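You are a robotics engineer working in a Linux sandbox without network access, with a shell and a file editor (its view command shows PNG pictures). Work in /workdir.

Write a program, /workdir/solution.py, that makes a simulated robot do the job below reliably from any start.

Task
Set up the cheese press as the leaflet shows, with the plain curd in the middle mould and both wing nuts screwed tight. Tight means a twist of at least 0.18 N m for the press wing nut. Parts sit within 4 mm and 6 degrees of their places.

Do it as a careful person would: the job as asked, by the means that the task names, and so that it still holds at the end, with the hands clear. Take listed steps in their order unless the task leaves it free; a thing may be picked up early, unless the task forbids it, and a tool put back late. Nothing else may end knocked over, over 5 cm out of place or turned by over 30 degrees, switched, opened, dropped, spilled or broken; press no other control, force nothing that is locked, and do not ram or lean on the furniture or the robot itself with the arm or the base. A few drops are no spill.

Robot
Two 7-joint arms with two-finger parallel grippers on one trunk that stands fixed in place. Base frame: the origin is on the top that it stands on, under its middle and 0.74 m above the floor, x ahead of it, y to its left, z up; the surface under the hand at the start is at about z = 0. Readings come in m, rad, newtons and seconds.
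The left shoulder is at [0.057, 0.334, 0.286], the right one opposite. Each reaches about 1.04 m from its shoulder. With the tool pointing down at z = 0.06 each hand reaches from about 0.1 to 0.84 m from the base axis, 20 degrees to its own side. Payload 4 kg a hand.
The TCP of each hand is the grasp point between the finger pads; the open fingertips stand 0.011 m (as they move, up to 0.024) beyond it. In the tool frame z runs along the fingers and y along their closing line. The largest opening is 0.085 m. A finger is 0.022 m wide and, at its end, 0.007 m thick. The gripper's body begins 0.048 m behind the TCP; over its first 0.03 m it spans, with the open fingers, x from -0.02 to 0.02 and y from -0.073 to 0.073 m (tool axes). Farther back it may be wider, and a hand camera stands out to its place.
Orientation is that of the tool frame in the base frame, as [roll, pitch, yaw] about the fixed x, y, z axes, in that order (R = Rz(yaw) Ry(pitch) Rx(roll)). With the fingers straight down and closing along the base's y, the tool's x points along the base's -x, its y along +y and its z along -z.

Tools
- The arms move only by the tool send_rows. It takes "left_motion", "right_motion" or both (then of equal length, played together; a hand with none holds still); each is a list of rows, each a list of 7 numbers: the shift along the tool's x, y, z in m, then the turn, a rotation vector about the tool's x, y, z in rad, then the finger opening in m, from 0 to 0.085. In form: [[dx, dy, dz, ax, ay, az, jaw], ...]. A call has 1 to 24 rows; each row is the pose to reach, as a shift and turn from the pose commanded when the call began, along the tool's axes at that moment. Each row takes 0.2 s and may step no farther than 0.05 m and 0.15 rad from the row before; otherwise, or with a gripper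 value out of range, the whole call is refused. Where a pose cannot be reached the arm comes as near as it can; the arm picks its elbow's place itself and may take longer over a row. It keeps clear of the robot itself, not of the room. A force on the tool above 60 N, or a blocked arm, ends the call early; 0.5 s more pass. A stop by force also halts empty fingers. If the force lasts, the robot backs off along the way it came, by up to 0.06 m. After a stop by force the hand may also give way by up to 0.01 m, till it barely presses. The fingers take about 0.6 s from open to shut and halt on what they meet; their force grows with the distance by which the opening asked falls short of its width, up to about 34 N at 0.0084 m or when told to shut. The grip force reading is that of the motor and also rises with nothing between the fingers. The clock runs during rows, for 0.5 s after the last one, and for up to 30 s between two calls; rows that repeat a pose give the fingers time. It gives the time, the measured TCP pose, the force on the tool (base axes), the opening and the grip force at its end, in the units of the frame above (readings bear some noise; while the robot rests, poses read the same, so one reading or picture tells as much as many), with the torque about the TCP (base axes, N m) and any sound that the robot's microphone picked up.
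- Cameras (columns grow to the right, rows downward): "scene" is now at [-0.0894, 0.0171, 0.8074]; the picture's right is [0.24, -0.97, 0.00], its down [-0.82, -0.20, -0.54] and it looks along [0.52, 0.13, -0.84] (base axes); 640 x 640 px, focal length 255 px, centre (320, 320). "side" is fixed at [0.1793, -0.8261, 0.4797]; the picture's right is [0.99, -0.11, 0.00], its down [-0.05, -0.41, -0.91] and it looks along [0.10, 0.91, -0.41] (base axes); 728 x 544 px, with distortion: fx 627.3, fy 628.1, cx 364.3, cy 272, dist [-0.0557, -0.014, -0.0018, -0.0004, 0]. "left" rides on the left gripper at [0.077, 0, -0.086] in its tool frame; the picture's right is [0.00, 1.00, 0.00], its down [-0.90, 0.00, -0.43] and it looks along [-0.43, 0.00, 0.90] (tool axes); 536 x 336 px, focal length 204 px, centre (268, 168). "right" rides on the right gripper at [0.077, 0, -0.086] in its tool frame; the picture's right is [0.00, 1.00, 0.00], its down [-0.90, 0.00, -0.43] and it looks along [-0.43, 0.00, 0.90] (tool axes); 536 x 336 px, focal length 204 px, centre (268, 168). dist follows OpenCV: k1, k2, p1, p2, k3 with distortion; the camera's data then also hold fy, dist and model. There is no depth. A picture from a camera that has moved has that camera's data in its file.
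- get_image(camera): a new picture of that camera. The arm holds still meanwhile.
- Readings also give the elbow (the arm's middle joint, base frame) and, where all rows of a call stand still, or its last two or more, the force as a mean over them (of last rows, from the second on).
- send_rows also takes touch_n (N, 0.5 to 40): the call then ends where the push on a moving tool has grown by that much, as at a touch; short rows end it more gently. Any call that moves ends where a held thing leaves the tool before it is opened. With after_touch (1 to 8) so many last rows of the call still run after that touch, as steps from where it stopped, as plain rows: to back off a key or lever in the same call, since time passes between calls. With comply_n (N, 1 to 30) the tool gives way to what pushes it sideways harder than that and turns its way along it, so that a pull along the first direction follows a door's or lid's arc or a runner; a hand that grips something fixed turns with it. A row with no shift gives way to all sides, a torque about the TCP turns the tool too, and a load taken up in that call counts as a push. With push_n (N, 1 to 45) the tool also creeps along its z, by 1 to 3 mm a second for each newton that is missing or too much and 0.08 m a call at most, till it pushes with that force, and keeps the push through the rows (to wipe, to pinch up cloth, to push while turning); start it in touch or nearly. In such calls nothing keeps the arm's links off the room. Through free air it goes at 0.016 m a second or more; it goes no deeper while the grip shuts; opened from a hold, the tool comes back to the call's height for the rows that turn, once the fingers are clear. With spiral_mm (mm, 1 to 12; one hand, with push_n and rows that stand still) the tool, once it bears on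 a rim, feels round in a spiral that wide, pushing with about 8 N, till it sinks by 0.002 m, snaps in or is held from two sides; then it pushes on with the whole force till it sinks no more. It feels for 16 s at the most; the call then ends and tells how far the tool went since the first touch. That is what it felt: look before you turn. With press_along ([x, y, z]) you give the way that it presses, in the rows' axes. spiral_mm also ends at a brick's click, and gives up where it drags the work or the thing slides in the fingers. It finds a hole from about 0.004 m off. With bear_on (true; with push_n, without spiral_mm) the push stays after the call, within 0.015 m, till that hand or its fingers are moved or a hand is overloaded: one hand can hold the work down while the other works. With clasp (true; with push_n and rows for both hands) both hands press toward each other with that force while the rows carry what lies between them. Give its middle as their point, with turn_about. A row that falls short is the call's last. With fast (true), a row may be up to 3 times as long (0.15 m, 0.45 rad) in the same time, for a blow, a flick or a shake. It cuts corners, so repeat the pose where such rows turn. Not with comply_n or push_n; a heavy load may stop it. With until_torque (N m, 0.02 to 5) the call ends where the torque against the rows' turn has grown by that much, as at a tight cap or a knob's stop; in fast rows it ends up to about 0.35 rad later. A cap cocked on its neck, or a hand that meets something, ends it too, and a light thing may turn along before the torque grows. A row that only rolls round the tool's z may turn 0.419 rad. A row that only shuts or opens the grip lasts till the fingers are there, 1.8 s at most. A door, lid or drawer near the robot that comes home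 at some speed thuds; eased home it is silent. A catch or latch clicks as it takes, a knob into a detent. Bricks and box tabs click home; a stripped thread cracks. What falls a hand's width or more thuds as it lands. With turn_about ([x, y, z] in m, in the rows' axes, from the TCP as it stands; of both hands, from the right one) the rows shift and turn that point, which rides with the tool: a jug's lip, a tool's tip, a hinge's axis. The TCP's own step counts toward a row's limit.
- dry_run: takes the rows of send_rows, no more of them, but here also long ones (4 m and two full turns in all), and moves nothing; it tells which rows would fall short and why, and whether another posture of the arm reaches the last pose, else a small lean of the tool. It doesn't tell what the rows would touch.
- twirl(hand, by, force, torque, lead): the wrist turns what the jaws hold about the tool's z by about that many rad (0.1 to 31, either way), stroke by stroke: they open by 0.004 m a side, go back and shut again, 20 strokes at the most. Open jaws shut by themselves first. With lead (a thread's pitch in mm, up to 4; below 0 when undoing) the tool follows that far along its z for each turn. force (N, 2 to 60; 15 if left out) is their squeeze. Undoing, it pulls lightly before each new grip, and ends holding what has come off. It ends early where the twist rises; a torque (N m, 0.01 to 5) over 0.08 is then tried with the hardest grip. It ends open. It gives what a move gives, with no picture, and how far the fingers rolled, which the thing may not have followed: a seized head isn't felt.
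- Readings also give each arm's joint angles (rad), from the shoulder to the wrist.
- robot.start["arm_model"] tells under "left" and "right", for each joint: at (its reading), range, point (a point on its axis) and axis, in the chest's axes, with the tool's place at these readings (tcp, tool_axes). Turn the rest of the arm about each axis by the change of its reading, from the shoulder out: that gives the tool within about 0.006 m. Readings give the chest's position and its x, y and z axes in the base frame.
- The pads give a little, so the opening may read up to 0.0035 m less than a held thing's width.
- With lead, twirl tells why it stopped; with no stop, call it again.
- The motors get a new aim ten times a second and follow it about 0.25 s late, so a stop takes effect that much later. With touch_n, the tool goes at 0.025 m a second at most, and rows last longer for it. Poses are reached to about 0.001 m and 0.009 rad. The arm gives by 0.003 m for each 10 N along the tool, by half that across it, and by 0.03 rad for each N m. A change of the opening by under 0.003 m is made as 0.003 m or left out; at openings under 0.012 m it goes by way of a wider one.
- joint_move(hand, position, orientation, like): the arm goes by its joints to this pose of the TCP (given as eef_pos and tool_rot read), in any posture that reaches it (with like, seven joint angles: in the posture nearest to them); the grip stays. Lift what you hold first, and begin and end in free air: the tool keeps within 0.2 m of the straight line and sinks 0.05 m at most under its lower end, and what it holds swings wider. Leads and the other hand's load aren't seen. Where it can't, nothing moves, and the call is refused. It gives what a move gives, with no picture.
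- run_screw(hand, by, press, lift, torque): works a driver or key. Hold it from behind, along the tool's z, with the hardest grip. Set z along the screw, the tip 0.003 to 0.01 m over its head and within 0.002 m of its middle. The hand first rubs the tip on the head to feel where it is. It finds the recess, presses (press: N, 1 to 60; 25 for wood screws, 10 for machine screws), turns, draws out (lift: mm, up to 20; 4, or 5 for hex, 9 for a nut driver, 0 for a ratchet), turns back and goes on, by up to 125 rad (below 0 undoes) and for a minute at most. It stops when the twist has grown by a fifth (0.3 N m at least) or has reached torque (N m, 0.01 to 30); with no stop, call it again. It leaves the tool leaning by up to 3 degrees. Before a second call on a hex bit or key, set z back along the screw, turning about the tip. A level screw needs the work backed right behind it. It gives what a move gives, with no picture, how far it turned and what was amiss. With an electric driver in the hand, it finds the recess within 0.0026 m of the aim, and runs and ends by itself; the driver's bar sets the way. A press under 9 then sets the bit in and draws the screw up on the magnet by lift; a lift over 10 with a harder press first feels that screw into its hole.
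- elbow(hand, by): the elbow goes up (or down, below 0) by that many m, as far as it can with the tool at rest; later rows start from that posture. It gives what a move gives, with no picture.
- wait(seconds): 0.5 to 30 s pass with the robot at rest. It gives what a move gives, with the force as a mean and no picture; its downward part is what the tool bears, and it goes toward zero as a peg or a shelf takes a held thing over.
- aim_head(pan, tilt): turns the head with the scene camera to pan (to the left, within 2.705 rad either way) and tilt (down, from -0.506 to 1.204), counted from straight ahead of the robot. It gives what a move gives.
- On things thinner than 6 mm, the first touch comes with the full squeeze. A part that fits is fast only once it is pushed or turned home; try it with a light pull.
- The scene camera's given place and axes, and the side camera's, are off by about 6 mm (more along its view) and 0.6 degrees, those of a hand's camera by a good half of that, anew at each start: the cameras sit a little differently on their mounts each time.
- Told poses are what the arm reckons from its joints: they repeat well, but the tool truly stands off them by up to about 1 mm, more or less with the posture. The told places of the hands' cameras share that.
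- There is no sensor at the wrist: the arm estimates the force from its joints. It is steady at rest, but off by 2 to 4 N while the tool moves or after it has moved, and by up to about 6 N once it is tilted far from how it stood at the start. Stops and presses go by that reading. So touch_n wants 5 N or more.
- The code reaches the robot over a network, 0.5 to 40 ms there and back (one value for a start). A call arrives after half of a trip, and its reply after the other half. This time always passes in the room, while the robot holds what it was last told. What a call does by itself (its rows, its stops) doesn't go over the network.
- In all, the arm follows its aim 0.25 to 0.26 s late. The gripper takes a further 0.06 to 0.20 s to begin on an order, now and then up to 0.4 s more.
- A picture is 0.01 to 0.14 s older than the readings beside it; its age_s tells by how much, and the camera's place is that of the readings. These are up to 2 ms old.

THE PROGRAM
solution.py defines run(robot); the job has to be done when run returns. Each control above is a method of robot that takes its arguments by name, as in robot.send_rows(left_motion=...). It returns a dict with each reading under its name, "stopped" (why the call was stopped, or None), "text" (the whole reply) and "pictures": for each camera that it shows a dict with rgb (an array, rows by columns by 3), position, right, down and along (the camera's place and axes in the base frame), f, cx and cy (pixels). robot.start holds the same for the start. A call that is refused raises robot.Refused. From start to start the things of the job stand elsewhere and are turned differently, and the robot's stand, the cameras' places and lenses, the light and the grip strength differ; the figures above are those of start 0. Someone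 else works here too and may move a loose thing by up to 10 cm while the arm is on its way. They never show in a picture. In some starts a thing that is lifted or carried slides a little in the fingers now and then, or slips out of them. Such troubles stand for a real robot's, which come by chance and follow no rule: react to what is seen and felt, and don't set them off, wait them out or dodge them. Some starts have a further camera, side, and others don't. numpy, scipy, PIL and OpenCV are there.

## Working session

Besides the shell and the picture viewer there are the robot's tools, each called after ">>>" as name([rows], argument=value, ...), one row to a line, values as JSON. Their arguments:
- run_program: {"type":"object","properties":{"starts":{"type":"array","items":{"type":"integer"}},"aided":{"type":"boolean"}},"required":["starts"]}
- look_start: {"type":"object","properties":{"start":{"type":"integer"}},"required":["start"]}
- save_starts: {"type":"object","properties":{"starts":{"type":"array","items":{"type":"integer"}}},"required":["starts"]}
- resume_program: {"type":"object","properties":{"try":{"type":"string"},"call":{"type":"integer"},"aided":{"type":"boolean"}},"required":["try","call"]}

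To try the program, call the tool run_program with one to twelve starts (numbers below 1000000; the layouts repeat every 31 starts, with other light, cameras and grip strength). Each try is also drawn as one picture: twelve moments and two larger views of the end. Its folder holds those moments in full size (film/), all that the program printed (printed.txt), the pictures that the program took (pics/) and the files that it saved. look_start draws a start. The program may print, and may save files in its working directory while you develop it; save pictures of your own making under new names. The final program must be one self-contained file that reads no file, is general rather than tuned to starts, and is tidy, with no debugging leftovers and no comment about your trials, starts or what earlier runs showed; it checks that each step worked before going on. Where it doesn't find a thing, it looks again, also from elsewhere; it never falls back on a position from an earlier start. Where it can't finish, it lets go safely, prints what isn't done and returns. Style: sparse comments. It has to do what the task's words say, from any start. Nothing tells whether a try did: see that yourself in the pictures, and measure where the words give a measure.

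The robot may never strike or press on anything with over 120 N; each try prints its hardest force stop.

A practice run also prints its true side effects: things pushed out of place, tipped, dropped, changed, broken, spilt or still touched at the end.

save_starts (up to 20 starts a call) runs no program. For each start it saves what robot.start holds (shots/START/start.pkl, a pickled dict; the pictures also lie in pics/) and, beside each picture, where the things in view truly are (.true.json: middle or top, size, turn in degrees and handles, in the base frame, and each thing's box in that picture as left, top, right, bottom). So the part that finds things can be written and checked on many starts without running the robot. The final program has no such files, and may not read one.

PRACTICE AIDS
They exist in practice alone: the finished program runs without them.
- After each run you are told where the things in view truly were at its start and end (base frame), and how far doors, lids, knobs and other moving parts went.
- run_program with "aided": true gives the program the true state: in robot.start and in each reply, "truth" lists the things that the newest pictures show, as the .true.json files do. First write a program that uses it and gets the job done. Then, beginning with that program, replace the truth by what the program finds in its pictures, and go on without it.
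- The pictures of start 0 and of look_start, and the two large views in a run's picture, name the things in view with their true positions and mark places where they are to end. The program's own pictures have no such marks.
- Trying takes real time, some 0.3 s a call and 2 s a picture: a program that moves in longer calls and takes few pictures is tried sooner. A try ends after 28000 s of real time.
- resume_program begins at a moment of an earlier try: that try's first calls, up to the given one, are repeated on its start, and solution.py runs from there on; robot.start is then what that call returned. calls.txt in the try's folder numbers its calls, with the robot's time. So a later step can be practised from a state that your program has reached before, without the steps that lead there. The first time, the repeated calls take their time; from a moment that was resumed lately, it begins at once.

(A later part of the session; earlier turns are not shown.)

```bash
cd /workdir && sed -n 1,400p dev/p6_job.py
```

```text
# ---------------------------------------------------------------- the job

CRUISE = 0.235
LOOKOUTS = [(0.46, 0.36, 15), (0.46, 0.11, 15), (0.26, 0.08, 30), (0.28, 0.30, 30)]
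MORE_LOOKOUTS = [(0.17, 0.12, 35), (0.36, 0.2, 20), (0.5, 0.25, 10), (0.4, 0.5, 20), (0.24, 0.52, 30), (0.38, -0.03, 20)]
SPINS = np.arange(24) * 15 * DEG
NUT_SEAT, PITCH, TIGHT = 151.5, 1.5 * MM, 0.3

# The leaflet's steps: the part, the number of the earlier part that carries it (0 is the foot), and in that one's frame
# the place along it, the height of the seat and the height at which the two begin to engage (mm).
STEPS = ([(PAN, 0, 0, FOOT_TOP, ROD_TOP), (PLATE, 1, 0, 4, 11)]
         + [(MOULD, 2, x, 12, 16) for x in (BOSS_X, 0, -BOSS_X)]
         + [(CHILLI, 3, 0, 4, 43), (PLAIN, 4, 0, 4, 43), (HERB, 5, 0, 4, 43)]
         + [(FOLLOWER, mould, 0, 30, 43) for mould in (3, 4, 5)]
         + [(kind, 0, x, z, ROD_TOP) for kind, z in ((WOOD_BAR, 101.5), (SPRING, 115.5), (RED_BAR, 139.5), (WASHER, 147.5), (NUT, NUT_SEAT))
            for x in ((0,) if kind.long else (ROD_X, -ROD_X))])


def grasp(kind, hold, spin):
    """The tool's pose in the frame of the part."""
    lean, height, aside = hold
    R = down(spin, lean * DEG)
    tips = Z * (height + 11 * abs(np.sin(lean * DEG))) * MM - turn(spin * Z) @ X * aside * MM
    return Pose(tips - tip(HOLDS[kind][0] * MM) * R[:, 2], R)


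def opening(width):
    return min(OPEN, width + (0.006 if width < 0.018 else 0.014))


def spins(kind):
    return SPINS if kind.round else (0, np.pi)


def upright_tool(place, tips, yaw, jaw):
    return Pose(np.r_[place[:2], tips + tip(jaw)], down(yaw))


def aloft(tool):
    return tool + Z * max(0, CRUISE - tool.p[2])


def right_way_up(thing):
    if thing.kind.two_way and thing.pose.R[2, 2] < 0:
        thing.pose = thing.pose * Pose(Z * thing.kind.height, turn(np.pi * X))
    return thing


class Seat:
    """Where a part belongs: on a base thing, at x and z (mm) in its frame; it begins to engage at the height mouth."""

    def __init__(self, kind, base, x, z, mouth):
        self.kind, self.base, self.offset, self.depth = kind, base, np.array([x, 0, z]) * MM, (mouth - z) * MM
        self.on_rod = base.kind is FOOT

    def pose(self, base=None):
        base = base or self.base.pose
        return Pose(base(self.offset), turn(base.yaw * Z))


class Job:
    def __init__(self, robot):
        self.arms = [Arm(robot, 'left'), Arm(robot, 'right')]
        self.loose, self.fitted, self.failed, self.turners = [], [], [], []
        self.room = self.foot = None

    # ------------------------------------------------------------ getting about

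    def clearance(self, points, but=()):
        return min(0.03, self.room.distance(points), *(t.distance(points) for t in self.loose + self.fitted if t not in but))

    def screens(self, thing):
        return [(t.shape, t.pose) for t in self.loose + self.fitted
                if t is not thing and t.distance(thing.pose(thing.shape.corners)) < 0.029]

    def outline(self, arm, tool, jaw=None):
        points = gripper_points(round(max(arm.width, jaw or 0), 2))
        if arm.held:
            points = np.vstack([points] + [arm.grip(part[0]) for part in arm.held.shape.fixed])
        return tool(points)

    def make_way(self, arm):
        for other in self.arms:
            if other.wound_up and not other.held or other is not arm and np.linalg.norm(other.tool.p - other.home.p) > 0.05:
                self.park(other)

    def travel(self, arm, target, jaw=None):
        self.make_way(arm)
        self.cross(arm, target, jaw)

    def park(self, arm):
        if arm.wound_up:
            with contextlib.suppress(Trouble):
                arm.rise(max(0.01, 0.3 - arm.tool.p[2]))
            if arm.tool.p[2] > 0.24:
                arm.unwind(arm.home)
        self.cross(arm, arm.home, OPEN)
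        if arm.wound_up:
            arm.unwind(arm.home)

    def cross(self, arm, target, jaw):
        """Up, across and down, no higher than the things on the way call for."""
        start, points = arm.aim, self.outline(arm, Pose(), jaw)
        shares = np.linspace(0, 1, 8 + int(np.linalg.norm(target.p - start.p) / 0.015))
        for floor in np.arange(0.062, 0.21, 0.012) if self.room else [0.2]:
            a, b = (p + Z * max(0, floor - p(points)[:, 2].min()) for p in (start, target))
            laps = arm.laps(a, b, arm.joints[6]) if len(shares) > 14 or np.linalg.norm(a.R - b.R) > 0.5 else 0
            gaps = [self.clearance(p(points), [arm.held]) for p in between(a, b, shares, laps)] if self.room else [0]
            if min(gaps) > max(0.005, min(0.014, gaps[0] - 0.002, gaps[-1] - 0.002)):
                break
        if a.p[2] > start.p[2] + 0.002:
            arm.rise(a.p[2] - start.p[2])
        arm.go(b, jaw, laps=laps)
        if b.p[2] > target.p[2] + 0.002:
            arm.go(target)

    # ------------------------------------------------------------ looking round

    def look_from(self, arm, lookouts):
        views = []
        for x, y, lean in lookouts:
            R = down(0, lean * DEG)
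            self.travel(arm, Pose(np.array([x, y * arm.side, 0.345]) - R @ CAMERA.p, R), OPEN)
            views.append(arm.look())
        return views

    def look_closely(self, arm, tool, top, end_above=True):
        """Pictures from above the tool pose and from beside that place."""
        above = tool + Z * (max(0.068, top + 0.03) - tool(pad(OPEN, 1).corners)[:, 2].min())
        ahead, left = unit(-tool.R[:, 0] * (1, 1, 0)), unit(tool.R[:, 1] * (1, 1, 0))
        aside = max((above + 0.02 * Z + a * ahead + b * left for a in (0.045, 0, -0.03) for b in (0.045, -0.045)),
                    key=lambda p: min(self.clearance(p(gripper_points(OPEN))), 0.012) + min(arm.ease(p), 0.2) / 10)
        views = []
        for pose in (aside, above) if end_above else (above, aside):
            with contextlib.suppress(Short) if pose is aside else contextlib.nullcontext():
                self.travel(arm, pose, OPEN)
            views.append(arm.look())
        return views

    def begin(self):
        for arm in self.arms:
            x, y, z = arm.tool.p
            arm.go(Pose((min(x, 0.4), y, max(z, 0.34)), arm.tool.R), OPEN)
        for arm in self.arms:
            arm.unwind(arm.home)
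        views = []
        for arm in self.arms:
            own = []
            for lookouts in (LOOKOUTS, MORE_LOOKOUTS):
                own += self.look_from(arm, lookouts)
                arm.white = board_white(own)
                for view in own:
                    view.set_white(arm.white)
                found = detect([FOOT], own, [], Room(own))
                if found:
                    break
            else:
                raise Trouble('the foot of the press is not in sight')
            foot = found[0].pose
            for back, yaw in ((0.05, 90), (0.09, 180)):
                self.travel(arm, Pose((foot.p[0] - back, foot.p[1], CRUISE), down(arm.side * yaw * DEG)), OPEN)
                own.append(arm.look())
            arm.mount = calibrate(own, foot)
            note(arm.name, 'mount', (arm.mount.p - CAMERA.p) / MM, turn_of(arm.mount.R @ CAMERA.R.T) / DEG, 'white', arm.white)  #D
            for view in own:
                view.set_mount(arm.mount)
            views += own
        self.room = Room(views)
        self.foot = locate([FOOT], foot.p, foot.yaw, views, 15)
        level = Pose(np.r_[self.foot.pose.p[:2], BOARD_TOP], turn(self.foot.pose.yaw % np.pi * Z))
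        self.foot.pose = fit(FOOT.shape, level, views, (1, 1, 0.01), (0.001, 0.001, 1))
        self.fitted = [self.foot]
        self.take_stock(views)
        checkpoint(self)  #D

    def take_stock(self, views):
        kinds = [t.kind for t in self.loose + self.fitted]
        wanted = [kind for kind in KINDS for _ in range(kind.count - kinds.count(kind))]
        if set(wanted) & set(SMALL_STEEL):
            wanted += SMALL_STEEL
        self.loose += [right_way_up(t) for t in detect(wanted, views, self.loose + self.fitted, self.room)]
        note('stock', [(t.kind.name[:7], *(t.middle / MM).round().astype(int).tolist(), round(t.pose.tilt / DEG), round(float(t.score), 2)) for t in self.loose])  #D
        snap('survey', views, [(t.shape, t.pose) for t in self.loose])  #D

    def candidates(self, kind):
        """From afar a spring and a wing nut may be taken for each other."""
        return [t for t in self.loose if t.kind is kind or t.kind in lookalikes(kind) and not t.inspected]

    def choose(self, seat):
        """The part to take next; while there is none, it looks the table over afresh and from more places."""
        kind, views = seat.kind, []
        for lookouts in (LOOKOUTS, MORE_LOOKOUTS):
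            if any(t.kind is kind for t in self.loose) or views and self.candidates(kind):
                break
            views += [v for arm in self.arms for v in self.look_from(arm, lookouts)]
            self.loose = [t for t in self.loose if (t.inspected or t.kind not in SMALL_STEEL)
                          and judge(t.kind, t.pose, nearest(views, t.middle), self.screens(t)) > 0.25]
            self.take_stock(views)
        if not self.candidates(kind):
            raise Trouble(f'no {kind.name} is in sight')
        return min(self.candidates(kind), key=lambda t: 2 * (t.kind is not kind) + (t.pose.tilt > FALLEN) + (t.score < 0.36)
                   + np.linalg.norm(t.middle - seat.pose().p))

    def inspect(self, arm, thing, tool):
        """Measures the part anew from above the tool pose that will take it."""
        bottom, top = np.sort(thing.pose(thing.shape.corners)[:, 2])[[0, -1]]
        views, screens = self.look_closely(arm, tool, top), self.screens(thing)
        floor = 0 if thing.kind.long else self.room.level(thing.middle + 0.025 * Cylinder.ring(8)).min()
        heights = HEIGHTS + bottom - 0.008 if bottom > 0.024 else HEIGHTS[HEIGHTS > floor - MM]
        for reach in (10, 20):
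            seen = right_way_up(locate(lookalikes(thing.kind), thing.middle, thing.pose.yaw, views, reach, screens, heights))
            if seen.score > 0.38:
                break
        note('  seen', seen.kind.name, '%.2f' % seen.score, 'moved', (seen.middle - thing.middle) / MM, 'z %.1f tilt %.1f' % (seen.pose.p[2] / MM, seen.pose.tilt / DEG))  #D
        self.bring_to_rest(seen, views, screens)
        snap('see ' + seen.kind.name, views, [(seen.shape, seen.pose)])  #D
        seen.pose = min((seen.pose * Pose(R=turn(s * Z)) for s in spins(seen.kind)), key=lambda p: np.linalg.norm(p.R - thing.pose.R))
        seen.inspected, seen.misses, seen.drags = True, thing.misses, thing.drags
        self.loose[self.loose.index(thing)] = seen
        self.check_there(seen, views[-1])
        return seen

    def bring_to_rest(self, thing, views, screens):
        """Refines the pose of a part that is level or has fallen, knowing what it rests on."""
        pose, level = thing.pose, thing.pose.tilt < 2 * DEG
        if level or pose.tilt > FALLEN:
            pose = Pose(pose.p, turn_onto(pose.R[:, 2], Z) @ pose.R) if level else pose
            gap = pose(thing.shape.corners)[:, 2].min() - np.median(self.room.level(pose(thing.shape.core)))
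            rests = -(6.5 if thing.kind.long else 4) * MM < gap < (2.5 if level else 4) * MM
            thing.pose = fit(thing.shape, pose + Z * -gap * rests, views, (1, 1, 0.15 if rests else 1),
                             (0.01, 0.01, 2) if level else 1.5, screens=screens)

    def check_there(self, thing, view):
        score = judge(thing.kind, thing.pose, [view], self.screens(thing))
        note('  there %.2f support %.2f' % (score, support(thing.shape, thing.pose, [view], self.screens(thing))))  #D
        if score < 0.3: snap('there ' + thing.kind.name, [view], [(thing.shape, thing.pose)])  #D
        if score < (max(0.15, 0.4 * thing.score) if thing.kind in (WASHER, *SMALL_STEEL) else max(0.22, 0.5 * thing.score)):
            self.loose.remove(thing)
            raise Trouble(f'the {thing.kind.name} is no longer there')

    # ------------------------------------------------------------ planning

    def strain(self, arm, tool, jaw, but=()):
        """What it costs to have the tool there: little where the arm is at ease and the hand is clear of things."""
        ease = min(arm.ease(tool), arm.ease(tool + Z * 0.07))
        if ease < 0:
            return np.inf
        points = tool(gripper_points(round(jaw, 3)))
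        if points[:, 2].min() < -0.5 * MM:
            return np.inf
        room = min(self.clearance(points + Z * z, but) for z in (0, 0.015, 0.035))
        room = min(room, self.room.distance(tool(gripper_points(round(max(0, jaw - 0.007), 3)))))
        memory = sum(12 * np.exp(-np.sum((tool.R - p.R) ** 2) * 4 - np.sum((tool.p - p.p) ** 2) / 0.002) for a, p in self.failed if a is arm)
        return (12 * max(0, 0.35 - ease) + 6 * np.clip(0.3 - arm.ease(aloft(tool)), 0, 1) + max(0, 3 - room / (4 * MM)) ** 2
                + 30 * (room < 0) + 2 * np.linalg.norm(tool.p - arm.shoulder) + memory)

    def release_height(self, tool, jaw):
        """How far above its seat a part must be let go for the fingers to stay clear."""
        points = tool(gripper_points(round(jaw, 3)))
        return next((z for z in np.arange(0, 0.04, 0.5 * MM) if all(t.distance(points + Z * z) > 1.3 * MM for t in self.fitted[1:])), 0.04)

    def seatings(self, arm, seat, held_at):
        """Cost, turn and last joint's angle for each way round that a part held like this can be seated."""
        kind, found = seat.kind, []
        for spin in SPINS if kind is NUT else spins(kind):
            tool = seat.pose() * Pose(R=turn(spin * Z)) * held_at
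            if not kind.long and seat.on_rod:
                tool = tool + Z * (seat.depth + 0.02)
            elif not seat.on_rod:
                tool = tool + Z * max(0.006, seat.depth + 0.01 - HOLDS[kind][1][0][1] * MM)
            cost, roll = self.strain(arm, tool, HOLDS[kind][0] * MM + 0.008, [arm.held]), arm.posture(tool)[6]
            found.append((cost + (kind is NUT) * 2 * abs(roll * arm.side + 2.2), spin, roll))
        return found

    def feasible(self, arm, *tools):
        """Whether the arm gets to these tool poses in turn, by way of the air above them."""
        self.make_way(arm)
        stops = [pose for tool in tools for pose in (aloft(tool), tool, aloft(tool))]
        return arm.reaches([aloft(arm.aim)] + stops[:-1])

    def best(self, options):
        """The cheapest of the options (cost, arm, tool poses, ...); one that the arm would fall short of costs more."""
        options = sorted(options, key=lambda o: o[0])
        for cost, arm, tools, *rest in options[:14]:
            if cost < options[0][0] + 30 and cost < 60 and self.feasible(arm, *tools):
                return cost, arm, tools, *rest
        return options[0][0] + 30, *options[0][1:]

    def plan(self, thing, seat):
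        """Cost, arm, tool poses for taking and for seating, and turn at the seat."""
        kind, found = thing.kind, []
        for arm, (rank, hold) in itertools.product(self.arms, enumerate(HOLDS[kind][1])):
            ends = self.seatings(arm, seat, grasp(kind, hold, 0))
            for spin in spins(kind):
                tool = thing.pose * grasp(kind, hold, spin)
                if kind is WASHER and hold[1] < 0 and abs(tool.R[:, 1] @ self.foot.pose.R[:, 0]) < 0.985:
                    continue  # the fingers would land on the rails that it lies on
                cost, roll = self.strain(arm, tool, opening(HOLDS[kind][0] * MM), [thing]), arm.posture(tool)[6]
                end_cost, end_spin = min((c + 0.2 * abs(r - roll), s) for c, s, r in ends)
                over_seat = aloft(seat.pose() * Pose(R=turn(end_spin * Z)) * grasp(kind, hold, 0))
                found.append((cost + end_cost + 0.7 * rank + 0.1 * abs(abs(roll) - 1.5), arm, (tool, over_seat), end_spin - spin))
        cost, arm, tools, spin = self.best(found)  #D
        note('  plan', arm.name, 'cost %.1f' % cost, 'lean %.0f' % (180 - tools[0].tilt / DEG), tools[0].p, arm.posture(tools[0])[[1, 3, 5, 6]])  #D
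        return cost, arm, tools, spin  #D
        return self.best(found)

    def shift_grasps(self, thing):
        """Cost, arm, tool pose and width of each way to take a part only to move it, with the turn that rights it."""
        kind, pose = thing.kind, thing.pose
        fallen, floor = pose.tilt > FALLEN, self.room.level(thing.middle) + 0.6 * MM
        axis = unit(np.cross(pose.R[:, 2], Z)) if FALLEN < pose.tilt < 170 * DEG else pose.R[:, 1]
        width, z, places = (np.array(v) * MM for v in (WING_TIPS if kind is NUT and fallen else SHIFT_HOLDS[kind]))
        leans = np.array([0] if kind is NUT and not fallen else [0, -15, 15, -35, 35, 55]) * DEG
        safe = np.arctan2(kind.shape.size[1], kind.height) - 18 * DEG
        for arm, spin, lean, x in itertools.product(self.arms, (0, np.pi) if fallen else spins(kind), leans, places):
            R, point = down(np.arctan2(axis[1], axis[0]) - np.pi / 2 + spin, lean), pose(np.array([x, 0, z]))
            if kind is NUT and fallen:
                point[2] += 1.5 * MM - abs(pose.R[2, 0]) * width / 2
            # A part that lies low is taken near the lower corner of the leaning fingertips.
            sine, cosine, depth = abs(np.sin(lean)), np.cos(lean), point[2] - floor
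            corner = np.clip(0.011 - (depth - 4 * MM * cosine) / sine, 0, 0.006) if lean else 0
            beyond = min(4 * MM, (depth - (0.011 - corner) * sine) / cosine)
            tool = Pose(point + (beyond - tip(width)) * R[:, 2] + np.sign(R[2, 0]) * corner * R[:, 0], R)
            cost = self.strain(arm, tool, opening(width), [thing]) + abs(lean) + 50 * abs(x) * kind.long + 6 * max(0, 2 - beyond / MM)
            turns = lean + np.array([40, 25]) * DEG if spin else np.array([68, 55, 40]) * DEG - lean
            for angle in set(turns.clip(0, pose.tilt)) if fallen else (0,):
                left = fallen * (pose.tilt - angle)
                yield cost + 3 * left + np.clip(40 * (left - safe), 0, 12), arm, tool, width, axis * angle

    def plan_shift(self, thing):
        """Cost, arm, tool poses for taking and for setting down, and width, to stand a part up or get it to a free place."""
        kind, pose, found = thing.kind, thing.pose, [(np.inf, None, (None, None), 0)]
        spots = [p for p in self.room.spots if self.clearance(p + Z * 0.01 + Cylinder.ring(8) * 0.02, [thing]) > 0.029]
        spots = sorted((p for p in spots if np.linalg.norm(p - thing.middle) > 0.03), key=lambda p: np.linalg.norm(p - thing.middle))
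        yaws = np.arange(0, 2, 1 if kind.long else 0.25) * np.pi + (self.foot.pose.yaw - pose.yaw) * kind.long
        for cost, arm, tool, width, righting in sorted(self.shift_grasps(thing), key=lambda g: g[0])[:12]:
            part, ends = pose.turned(righting) if pose.tilt > FALLEN else Pose(pose.p, turn(pose.yaw * Z)), []
            for spot, yaw in itertools.product(spots[:12:1 if kind.long else 3], yaws):
                end = part.turned(yaw * Z)
                end = end + (spot - end(kind.shape.middle)) * (1, 1, 0)
                low = np.vstack([end(kind.shape.corners), (end * pose.inv * tool)(pad(width, 1).corners)])[:, 2].min()
                end = end + Z * (spot[2] - low)
                if cost < 60 and self.clearance(end(np.vstack([kind.shape.corners, kind.shape.core])), [thing]) > 0.008:
                    last = end * pose.inv * tool
                    strain = self.strain(arm, last + Z * MM, opening(width), [thing])
                    ends.append((cost + strain + 2 * np.linalg.norm(last.p - tool.p), arm, (tool, last), width))
            found += sorted(ends, key=lambda e: e[0])[:1]
        cost, arm, (tool, last), width = self.best(found)  #D
        note('  shift', 'cost %.1f' % cost, arm and (arm.name, (pose.inv(tool(tip(width) * Z)) / MM).round(), '%.0f' % (180 - tool.tilt / DEG), last.p, '%.0f' % (180 - last.tilt / DEG)))  #D
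        return cost, arm, (tool, last), width  #D
        return self.best(found)

    def plan_drag(self, thing):
        """The level shift that gains most room round the middle of a part without running it into something."""
        points = thing.pose(np.vstack([part[0] for part in thing.shape.fixed])) + Z * 1.5 * MM
        waist = points[np.linalg.norm(points - thing.middle, axis=1) < 0.06]

        def gain(shift):
            gaps = [self.clearance(points + share * shift, [thing]) for share in np.linspace(0, 1, 6)]
            falls = self.room.level(thing.middle + 1.3 * shift) != self.room.level(thing.middle)
            return self.clearance(waist + shift, [thing]) - 0.1 * np.linalg.norm(shift) - (falls or min(gaps) < min(gaps[0], 0.003) - MM)
        return max((way * length for way in Cylinder.ring(16) for length in (0.025, 0.045, 0.07)[:3 if thing.kind.long else 1]), key=gain)

    # ------------------------------------------------------------ picking up

    def take(self, arm, thing, held_at, width):
        kind, tool, jaw = thing.kind, thing.pose * held_at, opening(width)
        up, corners = thing.pose.R[:, 2] if thing.pose.tilt < FALLEN else Z, thing.pose(thing.shape.corners)
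        if not arm.reaches([tool]):
            raise Trouble(f'the {kind.name} is out of reach this way')
        thing.misses += 1
        tips = (tool(pad(jaw, 1).corners) @ up).min()
        near = tool + up * ((corners @ up).max() + 0.007 - tips)
        arm.go(near + Z * max(0, arm.aim.p[2] - near.p[2] - 0.01), jaw)
        blocked = arm.blocked(near)
        self.check_there(thing, arm.look())
        flat = kind is WASHER and corners[:, 2].max() < self.room.level(thing.middle) + 0.0045
        if blocked or arm.blocked(tool + Z * -0.004 * flat, 0.008 if flat else 0.015):
            note('  touched short', (arm.tool.p - tool.p) / MM)  #D
            if (arm.tool.p - tool.p) @ up > 2.5 * MM + max(0, (corners @ up).min() - tips):
                raise Trouble(f'the fingers met something beside the {kind.name}')
            arm.rise(0.8 * MM if flat else 1.2 * MM)
        if kind in CURDS:
            taken = arm.grasp_softly(width)
        else:
            arm.grasp(width - (5 if kind is MOULD else 9) * MM)
            taken = abs(arm.width - width + MM) < 2.8 * MM and arm.grips()
        note('  grip %.1f' % (arm.width / MM), (arm.tool.p - tool.p) / MM, 'F', arm.squeeze, 'jaw %.1f' % (arm.jaw / MM))  #D
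        if not taken:
            arm.grasp(max(jaw, arm.width + 0.005))
            raise Trouble(f'the fingers missed the {kind.name}')
        arm.held, arm.grip = thing, held_at.inv + (arm.tool.inv * thing.pose)(held_at.p) * (1, 0, 1)
        self.failed.pop()
        thing.misses, arm.taken_at = 0, arm.tool
        if self.over_press(arm):
            self.draw_out(arm)
        else:
            try:
```

```bash
cd /workdir && sed -n 400,800p dev/p6_job.py
```

```text
            try:
                arm.go(arm.aim + up * 0.025, step=0.015)
            except Slip:
                if not arm.grips():  # a light grip can pass for a slip
                    raise

    def approach(self, arm, thing, tool):
        self.failed.append((arm, tool))
        return self.inspect(arm, thing, tool)

    def pick(self, arm, thing, held_at):
        width = HOLDS[thing.kind][0] * MM
        seen = self.approach(arm, thing, thing.pose * held_at)
        before, now = (self.strain(arm, t.pose * held_at, opening(width), [seen]) for t in (thing, seen))
        if seen.kind is not thing.kind or seen.pose.tilt > FALLEN or now > before + 4:
            self.failed.pop()
            raise Trouble(f'the {thing.kind.name} lies otherwise than it seemed')
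        self.take(arm, seen, held_at, width)

    def shift(self, thing, neighbours=True):
        """Stands a fallen part up, or gets one that is hard to take to a free place."""
        for looked in (False, True):
            cost, arm, (tool, last), width = self.plan_shift(thing)
            fallen = thing.pose.tilt > FALLEN
            if cost > 28 and (thing.kind.long or fallen and thing.kind not in CURDS) and (cost > 60 or thing.drags <= thing.misses):
                return self.drag(thing)
            if cost > 60:
                break
            if looked:
                self.failed.append((arm, tool))
                self.travel(arm, tool + Z * 0.06, OPEN)
                self.take(arm, thing, thing.pose.inv * tool, width)
                return self.set_down(arm, last)
            kind, thing = thing.kind, self.approach(arm, thing, tool)
            self.failed.pop()
            if thing.kind is not kind or (thing.pose.tilt > FALLEN) != fallen:
                return None
        thing.misses += 1
        close = [t for t in self.loose if t is not thing and t.distance(thing.pose(thing.shape.corners)) < 0.025]
        if neighbours and close:
            return self.shift(close[thing.misses % len(close)], False)
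        self.loose.remove(thing)
        raise Trouble(f'the {thing.kind.name} is out of reach')

    def drag(self, thing):
        """Presses the shut fingers on a part that they can't get round, and slides it to where it has more room."""
        tools = [upright_tool(thing.middle, thing.middle[2] + 0.015, yaw, 0) for yaw in SPINS]
        _, arm, (tool,) = self.best([(self.strain(arm, tool, 0, [thing]), arm, (tool,)) for arm in self.arms for tool in tools])
        thing = self.approach(arm, thing, tool)
        if not thing.kind.long and thing.pose.tilt < FALLEN:
            return
        tool, shift = upright_tool(thing.middle, thing.middle[2], tool.yaw + np.pi, 0), self.plan_drag(thing)
        thing.drags += 1
        self.travel(arm, tool + Z * 0.045, 0)
        if arm.blocked(tool + Z * -0.008, 0.012):
            start = arm.tool
            with contextlib.suppress(Short):
                arm.send(arm.way(arm.aim, arm.aim + shift, 0.004, 1), push_n=min(16, 5 + 3 * thing.drags) if thing.kind.long else 5)
            thing.pose = thing.pose + (arm.tool.p - start.p) * (1, 1, 0)
            note('  dragged', shift / MM, (arm.tool.p - start.p) / MM, arm.force, 'from z %.1f' % ((start.p[2] - tip(0)) / MM))  #D
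        arm.rise(0.04)

    def set_down(self, arm, tool):
        thing = arm.held
        self.travel(arm, tool + Z * 0.02)
        arm.feel(tool + Z * -0.002, 0.012, 6)
        thing.pose = arm.tool * arm.grip
        self.let_go(arm)
        if thing.pose.tilt < FALLEN:
            thing.pose.R = turn_onto(thing.pose.R[:, 2], Z) @ thing.pose.R
        arm.go(arm.aim + Z * 0.05, step=0.015)
        note('  set down', thing.middle)  #D

    def let_go(self, arm):
        arm.held = None
        arm.set_jaw(arm.width + 0.011)

    def over_press(self, arm):
        return np.all(np.abs(self.foot.pose.inv((arm.tool * arm.grip)(arm.held.shape.middle))[:2]) < (0.145, 0.03))

    def draw_out(self, arm):
        """Lifts the held part clear of the rods with little force; where it is fast, it is left there."""
        bottom = (arm.tool * arm.grip)(arm.held.shape.corners)[:, 2].min()
        target = arm.aim + Z * max(0.012, self.foot.pose.p[2] + (ROD_TOP + 8) * MM - bottom)
        for _ in range(4):
            arm.feel(target, 0.025, 8)
            if arm.tool.p[2] > target.p[2] - 0.003:
                return
            if arm.held.kind is not NUT:
                arm.wriggle(arm.aim, -0.004, MM, 8)
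        arm.held.pose = arm.tool * arm.grip
        self.let_go(arm)
        raise Trouble('a part is stuck on the press')

    # ------------------------------------------------------------ putting in place

    def measure_grip(self, arm, views):
        """How the part sits in the fingers now."""
        kind, shape, views, pads = arm.held.kind, arm.held.shape, [v.in_hand() for v in views], arm.grip.inv(Z * 0.014)
        kept = fit(shape, arm.grip, views, (0.7, 0.15, 0.5), (0.2, 0.5 if kind.long else 1.5, 0.2), about=pads)
        angles = np.arange(-6, 7) * (1.5 if kind.long else 3) * DEG if kind not in CURDS else [0]
        slid = search(shape, [arm.grip.turned(a * Y, Z * 0.014) for a in angles], views[-1:], lattice(12, 1, (X, Z)))[0][1]
        slid = fit(shape, slid, views[-1:], (1.5, 0.15, 1.5), (0.2, 0.5 if kind in CURDS else 3, 0.2), about=pads)
        a, b = (support(shape, pose, views[-1:]) for pose in (kept, slid))
        note('  in hand %.2f %.2f' % (a, b), *[np.r_[(p(pads) - arm.grip(pads)) / MM, turn_of(p.R @ arm.grip.R.T)[1] / DEG] for p in (kept, slid)], 'w %.1f' % (arm.width / MM))  #D
        arm.grip = slid if b > 1.15 * a + 0.04 else kept

    def sight(self, arm, seat, views):
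        """The seat, as this hand's camera finds it from close by."""
        base = seat.base
        others = [(t.shape, t.pose) for t in self.fitted if t is not base]
        shape, pose = base.shape, base.pose
        if seat.on_rod:
            rods = [part for s in (1, -1) if s * seat.offset[0] >= 0 for part in rod_end(s)]
            shape = Shape(rods + (FOOT.shape.solids[:1] if seat.kind.long else []), gap=1)

        def sights(x):
            moved = nudge(pose, np.r_[x[:3], 0, 0, x[3]], seat.offset)
            return [(v, shape, v.pose.inv * moved, others + [(arm.held.shape, v.tool * arm.grip)], True) for v in views]
        x = solve(sights, (MM, MM, 0.5 * MM, (0.1 if seat.kind.long else 0.001) * DEG), (3, 2, 1.5, 1.25))
        found = nudge(pose, np.r_[x[:3], 0, 0, x[3]], seat.offset)
        note('  seat', x[:3] / MM, '%.2f' % (x[3] / DEG), 'support', np.array([support(shape, found, [v], others + [(arm.held.shape, v.tool * arm.grip)]) for v in views]))  #D
        for v in views: snap('seat ' + seat.kind.name, [v], [(arm.held.shape, v.tool * arm.grip), (shape, found)])  #D
        return seat.pose(found)

    def line_up(self, arm, seat, spun):
        """Looks at the seat and the held part from beside and over it; returns the part's goal."""
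        kind = seat.kind
        hover = seat.pose() * spun * arm.grip.inv + Z * (seat.depth + 0.012)
        away = unit(-hover.R[:, 0] * (1, 1, 0)) * (0.055 if kind.long else 0.048)
        asides = [hover + turn(a * DEG * Z) @ away + Z * 0.006 for a in ((80, -80) if kind.long else (30, -30, 70, -70, 100, -100))]
        asides = [p for p in asides if arm.ease(p) > 0 and self.clearance(self.outline(arm, p), [arm.held]) > 0.006]
        views = []
        for pose in asides[:2] + [hover]:
            self.travel(arm, pose)
            views.append(arm.look())
        if not arm.grips():
            raise Slip(f'the {kind.name} is not in the fingers')
        self.measure_grip(arm, views)
        return self.sight(arm, seat, views) * spun

    def enter(self, arm, seat, tool, lowest, attempt):
        """Lowers the held part into the seat's mouth; returns whether it went in."""
        marks = arm.grip(np.array([[s * ROD_X * MM * seat.kind.long, 0, 0] for s in (1, -1)]))
        arm.settle(tool + Z * (seat.depth + 0.003), marks, 0.35 * MM)
        if seat.kind is NUT:
            return self.start_thread(arm, tool + Z * seat.depth)
        inside = tool + Z * max(lowest, seat.depth - 0.008)
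        for _ in range(2):
            touched = arm.feel(inside, 0.006, 6)
            note('  enter', touched, (arm.tool.p - tool.p) / MM, 'depth %.1f release %.1f' % (seat.depth / MM, lowest / MM), arm.force)  #D
            if not touched or arm.tool.p[2] - inside.p[2] < 2.5 * MM:
                return True
            if arm.tool.p[2] - tool.p[2] < seat.depth + MM:
                break
        snap('enter ' + seat.kind.name, [arm.look()], [(seat.kind.shape, arm.tool * arm.grip)])  #D
        if attempt and seat.kind not in CURDS:
            arm.send([arm.aim] * 3, push_n=8, spiral_mm=2.5, press_along=(arm.aim.R.T @ -Z).tolist())
            note('  spiral', (arm.tool.p - tool.p) / MM)  #D
        return arm.tool.p[2] - inside.p[2] < 2.5 * MM

    def lower(self, arm, seat, tool, lowest):
        """Slides the part down to the height lowest over its seat; returns whether it got there."""
        tool = tool + (arm.aim.p - tool.p) * (1, 1, 0) * (np.linalg.norm((arm.aim.p - tool.p)[:2]) > 1.2 * MM)
        step, near = THREAD_END * MM - seat.offset[2], max(lowest, 0.004)
        if seat.on_rod and step > 0 and not arm.feel(tool + Z * (step + 0.003), 0.025, 10):
            arm.wriggle(arm.aim, 0.007, MM)
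        for k in range(4):
            if arm.tool.p[2] - tool.p[2] > near + 0.002:
                arm.feel(tool + Z * near, 0.025, 10)
            height = arm.tool.p[2] - tool.p[2]
            if height > near + 0.002 and seat.kind not in CURDS:
                note('  caught', height / MM, arm.force)  #D
                arm.wriggle(tool + Z * (height + MM), 0.006, (1 + 0.3 * k) * MM)
        if lowest + 0.0015 < arm.tool.p[2] - tool.p[2] < near + 0.003:
            arm.feel(tool + Z * (lowest or -0.003), 0.008, 6)
        note('  down', (arm.tool.p - tool.p) / MM, arm.force)  #D
        return arm.tool.p[2] - tool.p[2] < near + 0.003

    def put(self, arm, seat, spin):
        thing = arm.held
        for attempt in range(4):
            goal = self.line_up(arm, seat, Pose(R=turn(spin * Z)))
            tool = goal * arm.grip.inv
            lowest = self.release_height(tool, arm.width + 0.008)
            if self.enter(arm, seat, tool, lowest, attempt) and (seat.kind is NUT or self.lower(arm, seat, tool, lowest)):
                thing.pose = Pose((arm.tool * arm.grip).p, turn((arm.tool * arm.grip).yaw * Z)) if seat.kind is NUT else goal
                self.let_go(arm)
                return thing
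            if seat.on_rod:
                self.draw_out(arm)
            else:
                arm.go(arm.aim + Z * 0.012, step=0.005)
        raise Trouble(f'the {seat.kind.name} does not go in')

    def press_down(self, arm, seat, place):
        """Pushes a spring or a washer that hangs on its rod down with the fingertips."""
        tool = min((upright_tool(place, seat.pose().p[2] + seat.kind.height, yaw, 0.012) for yaw in SPINS), key=lambda p: -arm.ease(p))
        self.travel(arm, tool + Z * (seat.depth + 0.012), 0.012)
        arm.settle(tool + Z * (seat.depth + 0.008), np.zeros((1, 3)), 0.5 * MM)
        if arm.feel(tool, 0.01, 8) and arm.tool.p[2] > tool.p[2] + 0.003:
            arm.wriggle(arm.aim, 0.003, 1.2 * MM)
            arm.feel(tool, 0.01, 8)
        note('  pressed', (arm.tool.p - tool.p) / MM)  #D
        arm.rise(seat.depth + 0.01)

    def check_seated(self, arm, seat, thing, presses=2):
        """Looks whether the part sits at its pose, and counts it as fitted if so."""
        goal, kind, tool = thing.pose, thing.kind, arm.aim
        arm.rise(0.02)
        views = self.look_closely(arm, tool, max(goal.p[2] + kind.height, seat.pose().p[2] + seat.depth), False)
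        screens = [(t.shape, t.pose) for t in self.fitted]
        shifts = np.vstack([lattice(2, 1) + Z * z for z in np.arange(0, MM if kind in CURDS else seat.depth + 0.004, 2 * MM)])
        merits = scores(thing.shape, goal, views, shifts, 0, screens, most=200) * np.where(shifts[:, 2] > 0, 1, 1.1)
        pose = fit(thing.shape, goal + shifts[merits.argmax()], views, 1, (1, 1, 0.7), (2, 1.5, 1.25), screens)
        thing.score, off = judge(kind, pose, views, screens), pose.p - goal.p
        note('  placed', off / MM, 'yaw %.2f tilt %.1f' % (wrap(pose.yaw - goal.yaw) / DEG, pose.tilt / DEG), 'judge %.2f' % thing.score)  #D
        snap('placed ' + kind.name, views, [(thing.shape, pose)])  #D
        if thing.score > 0.3 and (kind in CURDS or np.abs(off).max() < 3.5 * MM and pose.tilt < 5 * DEG):
            yaw = self.foot.pose.yaw + wrap(pose.yaw - self.foot.pose.yaw, np.pi) * kind.long
            thing.pose = Pose(np.r_[(goal if kind in CURDS else pose).p[:2], seat.pose().p[2]], turn(yaw * Z))
            return
        if kind in (SPRING, WASHER) and presses:
            self.press_down(arm, seat, goal.p)
            return self.check_seated(arm, seat, thing, presses - 1)
        thing.pose = pose
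        if thing.score < 0.3:
            self.loose.remove(thing)
        raise Trouble(f'the {kind.name} does not sit right')

    def recover(self):
        """Puts back what a hand still holds, and lifts the hands off the work."""
        for arm in self.arms:
            if arm.held and not arm.grips():
                self.loose.remove(arm.held)
                arm.held = None
            if arm.held:
                if self.over_press(arm):
                    self.draw_out(arm)
                self.set_down(arm, arm.taken_at)
            elif arm.tool(pad(arm.jaw, 1).corners)[:, 2].min() < 0.2:
                if arm.grips():
                    self.let_go(arm)
                arm.rise(0.04)

    def try_seat(self, seat):
        """One try at filling the seat; returns the part that now sits there, if any."""
        thing = self.choose(seat)
        if thing.kind is not seat.kind:
            thing.kind, thing.shape, thing.pose = seat.kind, seat.kind.shape, Pose(thing.middle - seat.kind.shape.middle)
        cost, arm, tools, spin = self.plan(thing, seat) if thing.pose.tilt < FALLEN else (np.inf,) * 4
        if cost > 28 or thing.misses % (2 if thing.kind is NUT else 3) == (1 if thing.kind is NUT else 2):
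            return self.shift(thing)
        self.pick(arm, thing, thing.pose.inv * tools[0])
        try:
            thing = self.put(arm, seat, spin)
        except Slip:
            thing, part = arm.held, arm.tool * arm.grip
            if np.linalg.norm((part.p - seat.pose().p)[:2]) > 0.015:
                raise
            thing.pose, arm.held = Pose(seat.pose().p + Z * 0.007, turn(part.yaw * Z)) if seat.kind is NUT else seat.pose(), None
            arm.set_jaw(HOLDS[seat.kind][0] * MM + 0.011)
        if seat.kind is not NUT:
            self.check_seated(arm, seat, thing)
        elif self.find_nut(arm, thing, arm.aim) > 0.2:
            self.turners.append(arm)
        else:
            self.loose.remove(thing)
            raise Trouble('the wing nut is not on its rod')
        return thing

    def insist(self, step, what):
        for _ in range(24):
            try:
                result = step()
                if result:
                    return result
            except Trouble as trouble:
                note('  TROUBLE', trouble, [(a.width, a.squeeze) for a in self.arms])  #D
                for _ in range(3):
                    with contextlib.suppress(Trouble):
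                        self.recover()
                        break
                if any(arm.held for arm in self.arms):
                    break
        raise Trouble(what)

    # ------------------------------------------------------------ the wing nuts

    def start_thread(self, arm, tool):
        """Turns the held nut on the rod's end; returns whether a light pull shows that the thread has it."""
        touched = arm.feel(tool + Z * -0.005, 0.005, 5)
        note('  on rod', touched, (arm.tool.p - tool.p) / MM)  #D
        arm.roll(np.clip(2.2 - arm.side * arm.joints[6], 0.2, 3.05), 0.14, (arm.aim * arm.grip).p, push_n=5)
        note('  turned', (arm.tool.p - tool.p) / MM, arm.force, arm.joints[6], arm.width)  #D
        start = arm.tool
        touched = arm.feel(start + Z * 0.008, 0.005, 7)
        if touched and arm.force[2] > -4:
            arm.feel(arm.aim + Z * 0.005, 0.005, 6)
        note('  pulled', touched, (arm.tool.p - start.p) / MM, arm.force)  #D
        return arm.tool.p[2] < start.p[2] + 0.0018

    def find_nut(self, arm, nut, tool):
        """Measures a nut on its rod from above the tool pose; returns how well it was seen."""
        if arm.tool.p[2] < 0.21:
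            arm.rise(0.025)
        views, screens = self.look_closely(arm, tool, nut.pose.p[2] + NUT.height), self.screens(nut)
        poses = [Pose(nut.pose.p, turn((nut.pose.yaw + a * DEG) * Z)) for a in range(-84, 90, 6)]
        shifts = np.vstack([lattice(2, 1) + Z * z * MM for z in (-3, -1.5, 0, 1.5, 3)])
        pose = fit(NUT.shape, search(NUT.shape, poses, views, shifts, 1, screens)[0][1], views, 1, (0.1, 0.1, 4), screens=screens)
        note('  nut', (pose.p - nut.pose.p) / MM, 'z %.1f' % ((pose.p[2] - self.foot.pose.p[2]) / MM), 'yaw %.0f' % (wrap(pose.yaw - nut.pose.yaw) / DEG), 'judge %.2f' % judge(NUT, pose, views, screens))  #D
        snap('nut', views, [(NUT.shape, pose)])  #D
        nut.pose = Pose((pose.p + nut.pose.p) / 2, turn(pose.yaw * Z))
        return judge(NUT, pose, views, screens)

    def screw(self, nut, arm, until=None):
        """Turns a nut by its hub, half a turn at a stroke, down to the height until or else till it is tight."""
        tips = self.foot.pose.p[2] + (NUT_SEAT + 2.5) * MM

        def tool_at(yaw):
            return upright_tool(nut.pose.p, tips, yaw, 0.015)

        def room_to_turn(yaw):
            return np.pi / 2 - arm.side * arm.posture(tool_at(yaw))[6]
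        yaw = min((nut.pose.yaw, nut.pose.yaw + np.pi), key=lambda a: abs(room_to_turn(a) - 2.7))
        self.find_nut(arm, nut, tool_at(yaw))
        yaw += wrap(nut.pose.yaw - yaw, np.pi)
        arm.go(tool_at(yaw) + Z * 0.03, 0.05)
        if arm.blocked(tool_at(yaw)):
            raise Trouble('the fingers met something beside a wing nut')
        free, turned, twist = arm.twist(), 0.0, 0.0
        while twist < TIGHT and turned < 22 * np.pi and not (until and nut.pose.p[2] < until):
            if room_to_turn(yaw) < 1:
                arm.roll(-np.pi, 0.4)
                yaw += np.pi
            arm.go(tool_at(yaw))
            arm.grasp(0.004)
            if arm.squeeze < 5:
                raise Trouble('a wing nut is not between the fingers')
            left = np.clip(room_to_turn(yaw), 1, 4.2)
            while left > 0.05 and twist < TIGHT:
                before, slow = arm.tool, twist > 0.12
                stopped = arm.roll(min(left, 0.05) if slow else left, 0.14, until_torque=TIGHT)
                angle = -wrap(arm.tool.yaw - before.yaw + left / 2) + left / 2
                yaw, left, turned = yaw - angle, left - max(angle, 0.02), turned + angle
                nut.pose = Pose(nut.pose.p - Z * PITCH * angle / (2 * np.pi), turn(yaw * Z))
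                twist = arm.twist() - free if stopped or slow or arm.torque[2] - free > 0.15 else 0.0
                note('    stroke', stopped, '%.2f total %.1f twist %.2f w %.1f' % (angle, turned / np.pi, twist, arm.width / MM), (arm.tool.p - tool_at(yaw).p) / MM, arm.force, 'q7 %.2f' % arm.joints[6])  #D
            arm.set_jaw(0.05)
        arm.twist()  #D
        arm.rise(0.045)
        if twist < TIGHT and not until:
            raise Trouble('a wing nut does not get tight')
        return turned + 1e-3

    def tighten(self):
        """Runs the first nut down to its washer, so that the bars stay level, then tightens the two by turns."""
        pairs = list(zip(self.fitted[-2:], self.turners))
        washer = self.foot.pose.p[2] + (NUT_SEAT + 1.2) * MM
        self.insist(lambda: self.screw(*pairs[0], until=washer), 'the wing nuts are not screwed down')
        for k in range(1, 7):
            if self.insist(lambda: self.screw(*pairs[k % 2]), 'the wing nuts are not tight') < 0.9 and k > 2:
                break

    def assemble(self):
        for kind, base, *place in STEPS[len(self.fitted) - 1:]:
            seat = Seat(kind, self.fitted[base], *place)
            note('==', kind.name, seat.offset / MM)  #D
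            thing = self.insist(lambda: self.try_seat(seat), f'the {kind.name} and the parts after it are not in place')
            self.loose.remove(thing)
            self.fitted.append(thing)
            checkpoint(self)  #D
        note('== tighten')  #D
        self.tighten()

    def withdraw(self):
        for arm in self.arms:
            try:
                if arm.held:
                    self.let_go(arm)
                if np.linalg.norm(arm.tool.p - arm.home.p) > 0.05:
                    self.cross(arm, arm.home, None)
            except Trouble as trouble:
                print(f'The {arm.name} hand is not withdrawn:', trouble)


def run(robot):
    job = Job(robot)
    try:
        if not restore(job):  #D
         job.begin()
        job.assemble()
    except Trouble as trouble:
        print('Not finished:', trouble)
    job.withdraw()
```

```bash
cd /workdir && cat /tmp/t3.py; echo ------; cat /tmp/t2.py; echo ------; cat dev/lib.py; echo -----; cat sh; cat dev/job0.py; ls runs | tail -30
```

```text
from dev.lib import *
import dev.lib as L
plain=SPRING.shape
def ribbed(w): return Shape(plain.solids+[Cylinder(8.05,z,z+4,weights=(w,0,w)) for z in (2,10,18)],plain.hollows,1)
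cases=[('032_start1051',c,'lie') for c in (50,58,75,96,112,125)]+[('031_start1051',c,'lie') for c in (640,659,688,751,762,786)]
for run in ('031_start1023','031_start1035','031_start1047','031_start1032','031_start1038'):
    d,S=snaps(run)
    for nm in ('see spring','see wing nut'):
        cases+=[(run,c,nm[4:9]) for c in sorted({s['call'] for s in S if s['name']==nm})[:2]]
for run,c,what in cases:
    d,S=snaps(run); ss=[load_snap(d,s) for s in S if s['call']==c and s['name'].startswith('see')]
    V=[s[0] for s in ss]; sh,p=ss[0][1][-1]; mid=p(sh.middle); out=[]
    for w in (10,20):
        t=locate(SMALL_STEEL,mid,0,V,w)
        out.append('%s %.2f t%3.0f %s'%(t.kind.name[:4],t.score,t.pose.tilt/DEG,((t.middle-mid)/MM).round(1)))
    print(run[-4:],c,what,' | '.join(out))
------
from dev.lib import *
ims=[]
for run,calls in (('033_start1034',(208,220,258,265,304,348,387)),('033_start1047',(205,213,220)),('033_start1051',(146,181,253)),('033_start1023',(464,471))):
    d,S=snaps(run)
    for c in calls:
        ss=[s for s in S if s['call']==c and s['name'].startswith('see')]
        for s in ss:
            v,items=load_snap(d,s); sh,p=items[-1]
            ims.append(overlay(v,items,p(sh.middle),40,3,'%s %d'%(run[-2:],c)))
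save(grid(ims,6))
------
import sys,glob,os,pickle,time; sys.path.insert(0,'/workdir')
for f in sorted(glob.glob('/workdir/dev/p[0-9]*.py'),key=lambda f:float('0.'+os.path.basename(f)[1:].split('_')[0])):
    exec(compile(open(f).read(),f,'exec'),globals())
from dev.v import up,grid,save,shots
np.set_printoptions(precision=2,suppress=True,linewidth=200)
def told(s):
    R=np.stack([s['right'],s['down'],s['along']],1); U,_,V=np.linalg.svd(R); return Pose(s['position'],U@V)
def toolof(s):
    h=s['hand']; return Pose(s['state'][h+'_eef_pos'],Rotation.from_euler('xyz',s['state'][h+'_tool_rot']).as_matrix())
def overlay(v,items,centre=None,r=50,k=3,label='',mask=False):
    im=v.rgb[...,::-1].astype(np.uint8)
    if mask: im[v.free==0]=im[v.free==0]//2+np.array([60,0,60],np.uint8)
    if centre is None: o=np.zeros(2)
    else:
        c=np.clip(np.round(v.project(np.array(centre))).astype(int),-100,600); o=c-r
        im=np.pad(im,((400,400),(400,400),(0,0)))[o[1]+400:o[1]+400+2*r,o[0]+400:o[0]+400+2*r]
    im=up(im,k)
    for sh,p in items:
        _,uv,_,_=v.edges(sh,v.pose.inv*p,(),not mask)
        for u in (uv-o+0.5)*k-0.5: cv2.circle(im,tuple(np.round(u).astype(int)),1 if k>2 else 0,(0,0,255) if k>2 else (0,255,255),-1)
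    im=np.ascontiguousarray(im[::-1,::-1])
    cv2.putText(im,label,(4,14),0,0.5,(0,255,255),1)
    return im

def survey_views(st):
    out={}
    for h in ('left','right'):
        out[h]=[View(s,toolof(s),0.085,CAMERA) for s in shots('005_start%d'%st) if s['hand']==h and s['name'][:3]=='sur']
        w=board_white(out[h])
        for v in out[h]: v.set_white(w)
    return out
def topmap(V,things=(),k=1):
    im=np.stack([chart(V,[v.rgb[...,c] for v in V],0.02) for c in (2,1,0)],2).astype(np.uint8)
    im=up(im[::-1,::-1],k)
    px=lambda p:((np.array(CELLS)-0.5-(p[...,1::-1]-CORNER[::-1])/CELL)*k-0.5)
    for t in things:
        p,_,_=t.shape.edges(t.pose.inv(t.middle+Z))
        for u in px(t.pose(p))[::2]: cv2.circle(im,tuple(u.round().astype(int)),0,(0,255,255),-1)
        cv2.putText(im,'%s %.2f'%(t.kind.name[:3],t.score),tuple((px(t.middle)+(-20,-12*k)).astype(int)),0,0.35,(255,255,255),1)
    return im
def note(*a): pass
def snap(*a): pass
def rundir(st): return sorted(glob.glob('/workdir/runs/*_start%s'%st))[-1] if '_' not in str(st) else '/workdir/runs/'+st
def hand_pics(d): return [f for f in sorted(glob.glob(d+'/pics/*.png'),key=lambda f:int(os.path.basename(f).split('_')[0])) if not os.path.basename(f).startswith('000_')]
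def _body(name,dd):
    b=object.__new__(globals()[name]); b.__dict__.update(dd); return b
def load_snap(d,s):
    P=hand_pics(d); im=cv2.imread(P[s['n']+('resumed' in open(d+'/calls.txt').read()[:300] or int(os.path.basename(P[0]).split('_')[0])>60)])[...,::-1]; tool=Pose(*s['tool'])
    v=View(dict(rgb=im,f=203.8,cx=268,cy=168,n=s['n']),tool,s['jaw'],tool.inv*Pose(*s['cam']),s['white'])
    byname={k.name:k.shape for k in KINDS}
    return v,[(byname[n] if isinstance(n,str) else Shape([_body(*b) for b in n],gap=1),Pose(p,R)) for n,p,R in s['items']]
def snaps(st): d=rundir(st); return d,pickle.load(open(d+'/snaps.pkl','rb'))
-----
#!/bin/bash
# sh start from [n]
./lg $1 "$2" 400 400 | grep -vE "steady|there [0-9]|settle|stock|in hand|  seat " | sed -E 's/; the commanded pose is now the measured one//; s/\[\(0\.0.*//; s/np.float64//g; s/array//g; s/hand would fall short: row [0-9, ]*//; s/; another posture.*//; s/ +/ /g' | head -${3:-40} | cut -c1-135
from dev.lib import *
import gzip
_src=open('/workdir/dev/x_dev.py').read()
exec(_src[_src.index('def _mk'):_src.index('class _Spy')],globals())
_D=dict(calls=0); RESUME=None
class FakeRobot:
    start=pickle.load(open('/workdir/shots/0/start.pkl','rb'))
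def load_job(path):
    job=Job(FakeRobot); restore(job,path); return job
def next_seat(job):
    kind,base,*place=STEPS[len(job.fitted)-1]; return Seat(kind,job.fitted[base],*place)
028_start17
029_start10
029_start17
030_start10
030_start17
031_start1023
031_start1027
031_start1028
031_start1030
031_start1032
031_start1034
031_start1035
031_start1038
031_start1039
031_start1042
031_start1047
031_start1051
032_start1023
032_start1030
032_start1039
032_start1042
032_start1047
032_start1051
033_start1023
033_start1030
033_start1034
033_start1039
033_start1042
033_start1047
033_start1051
```

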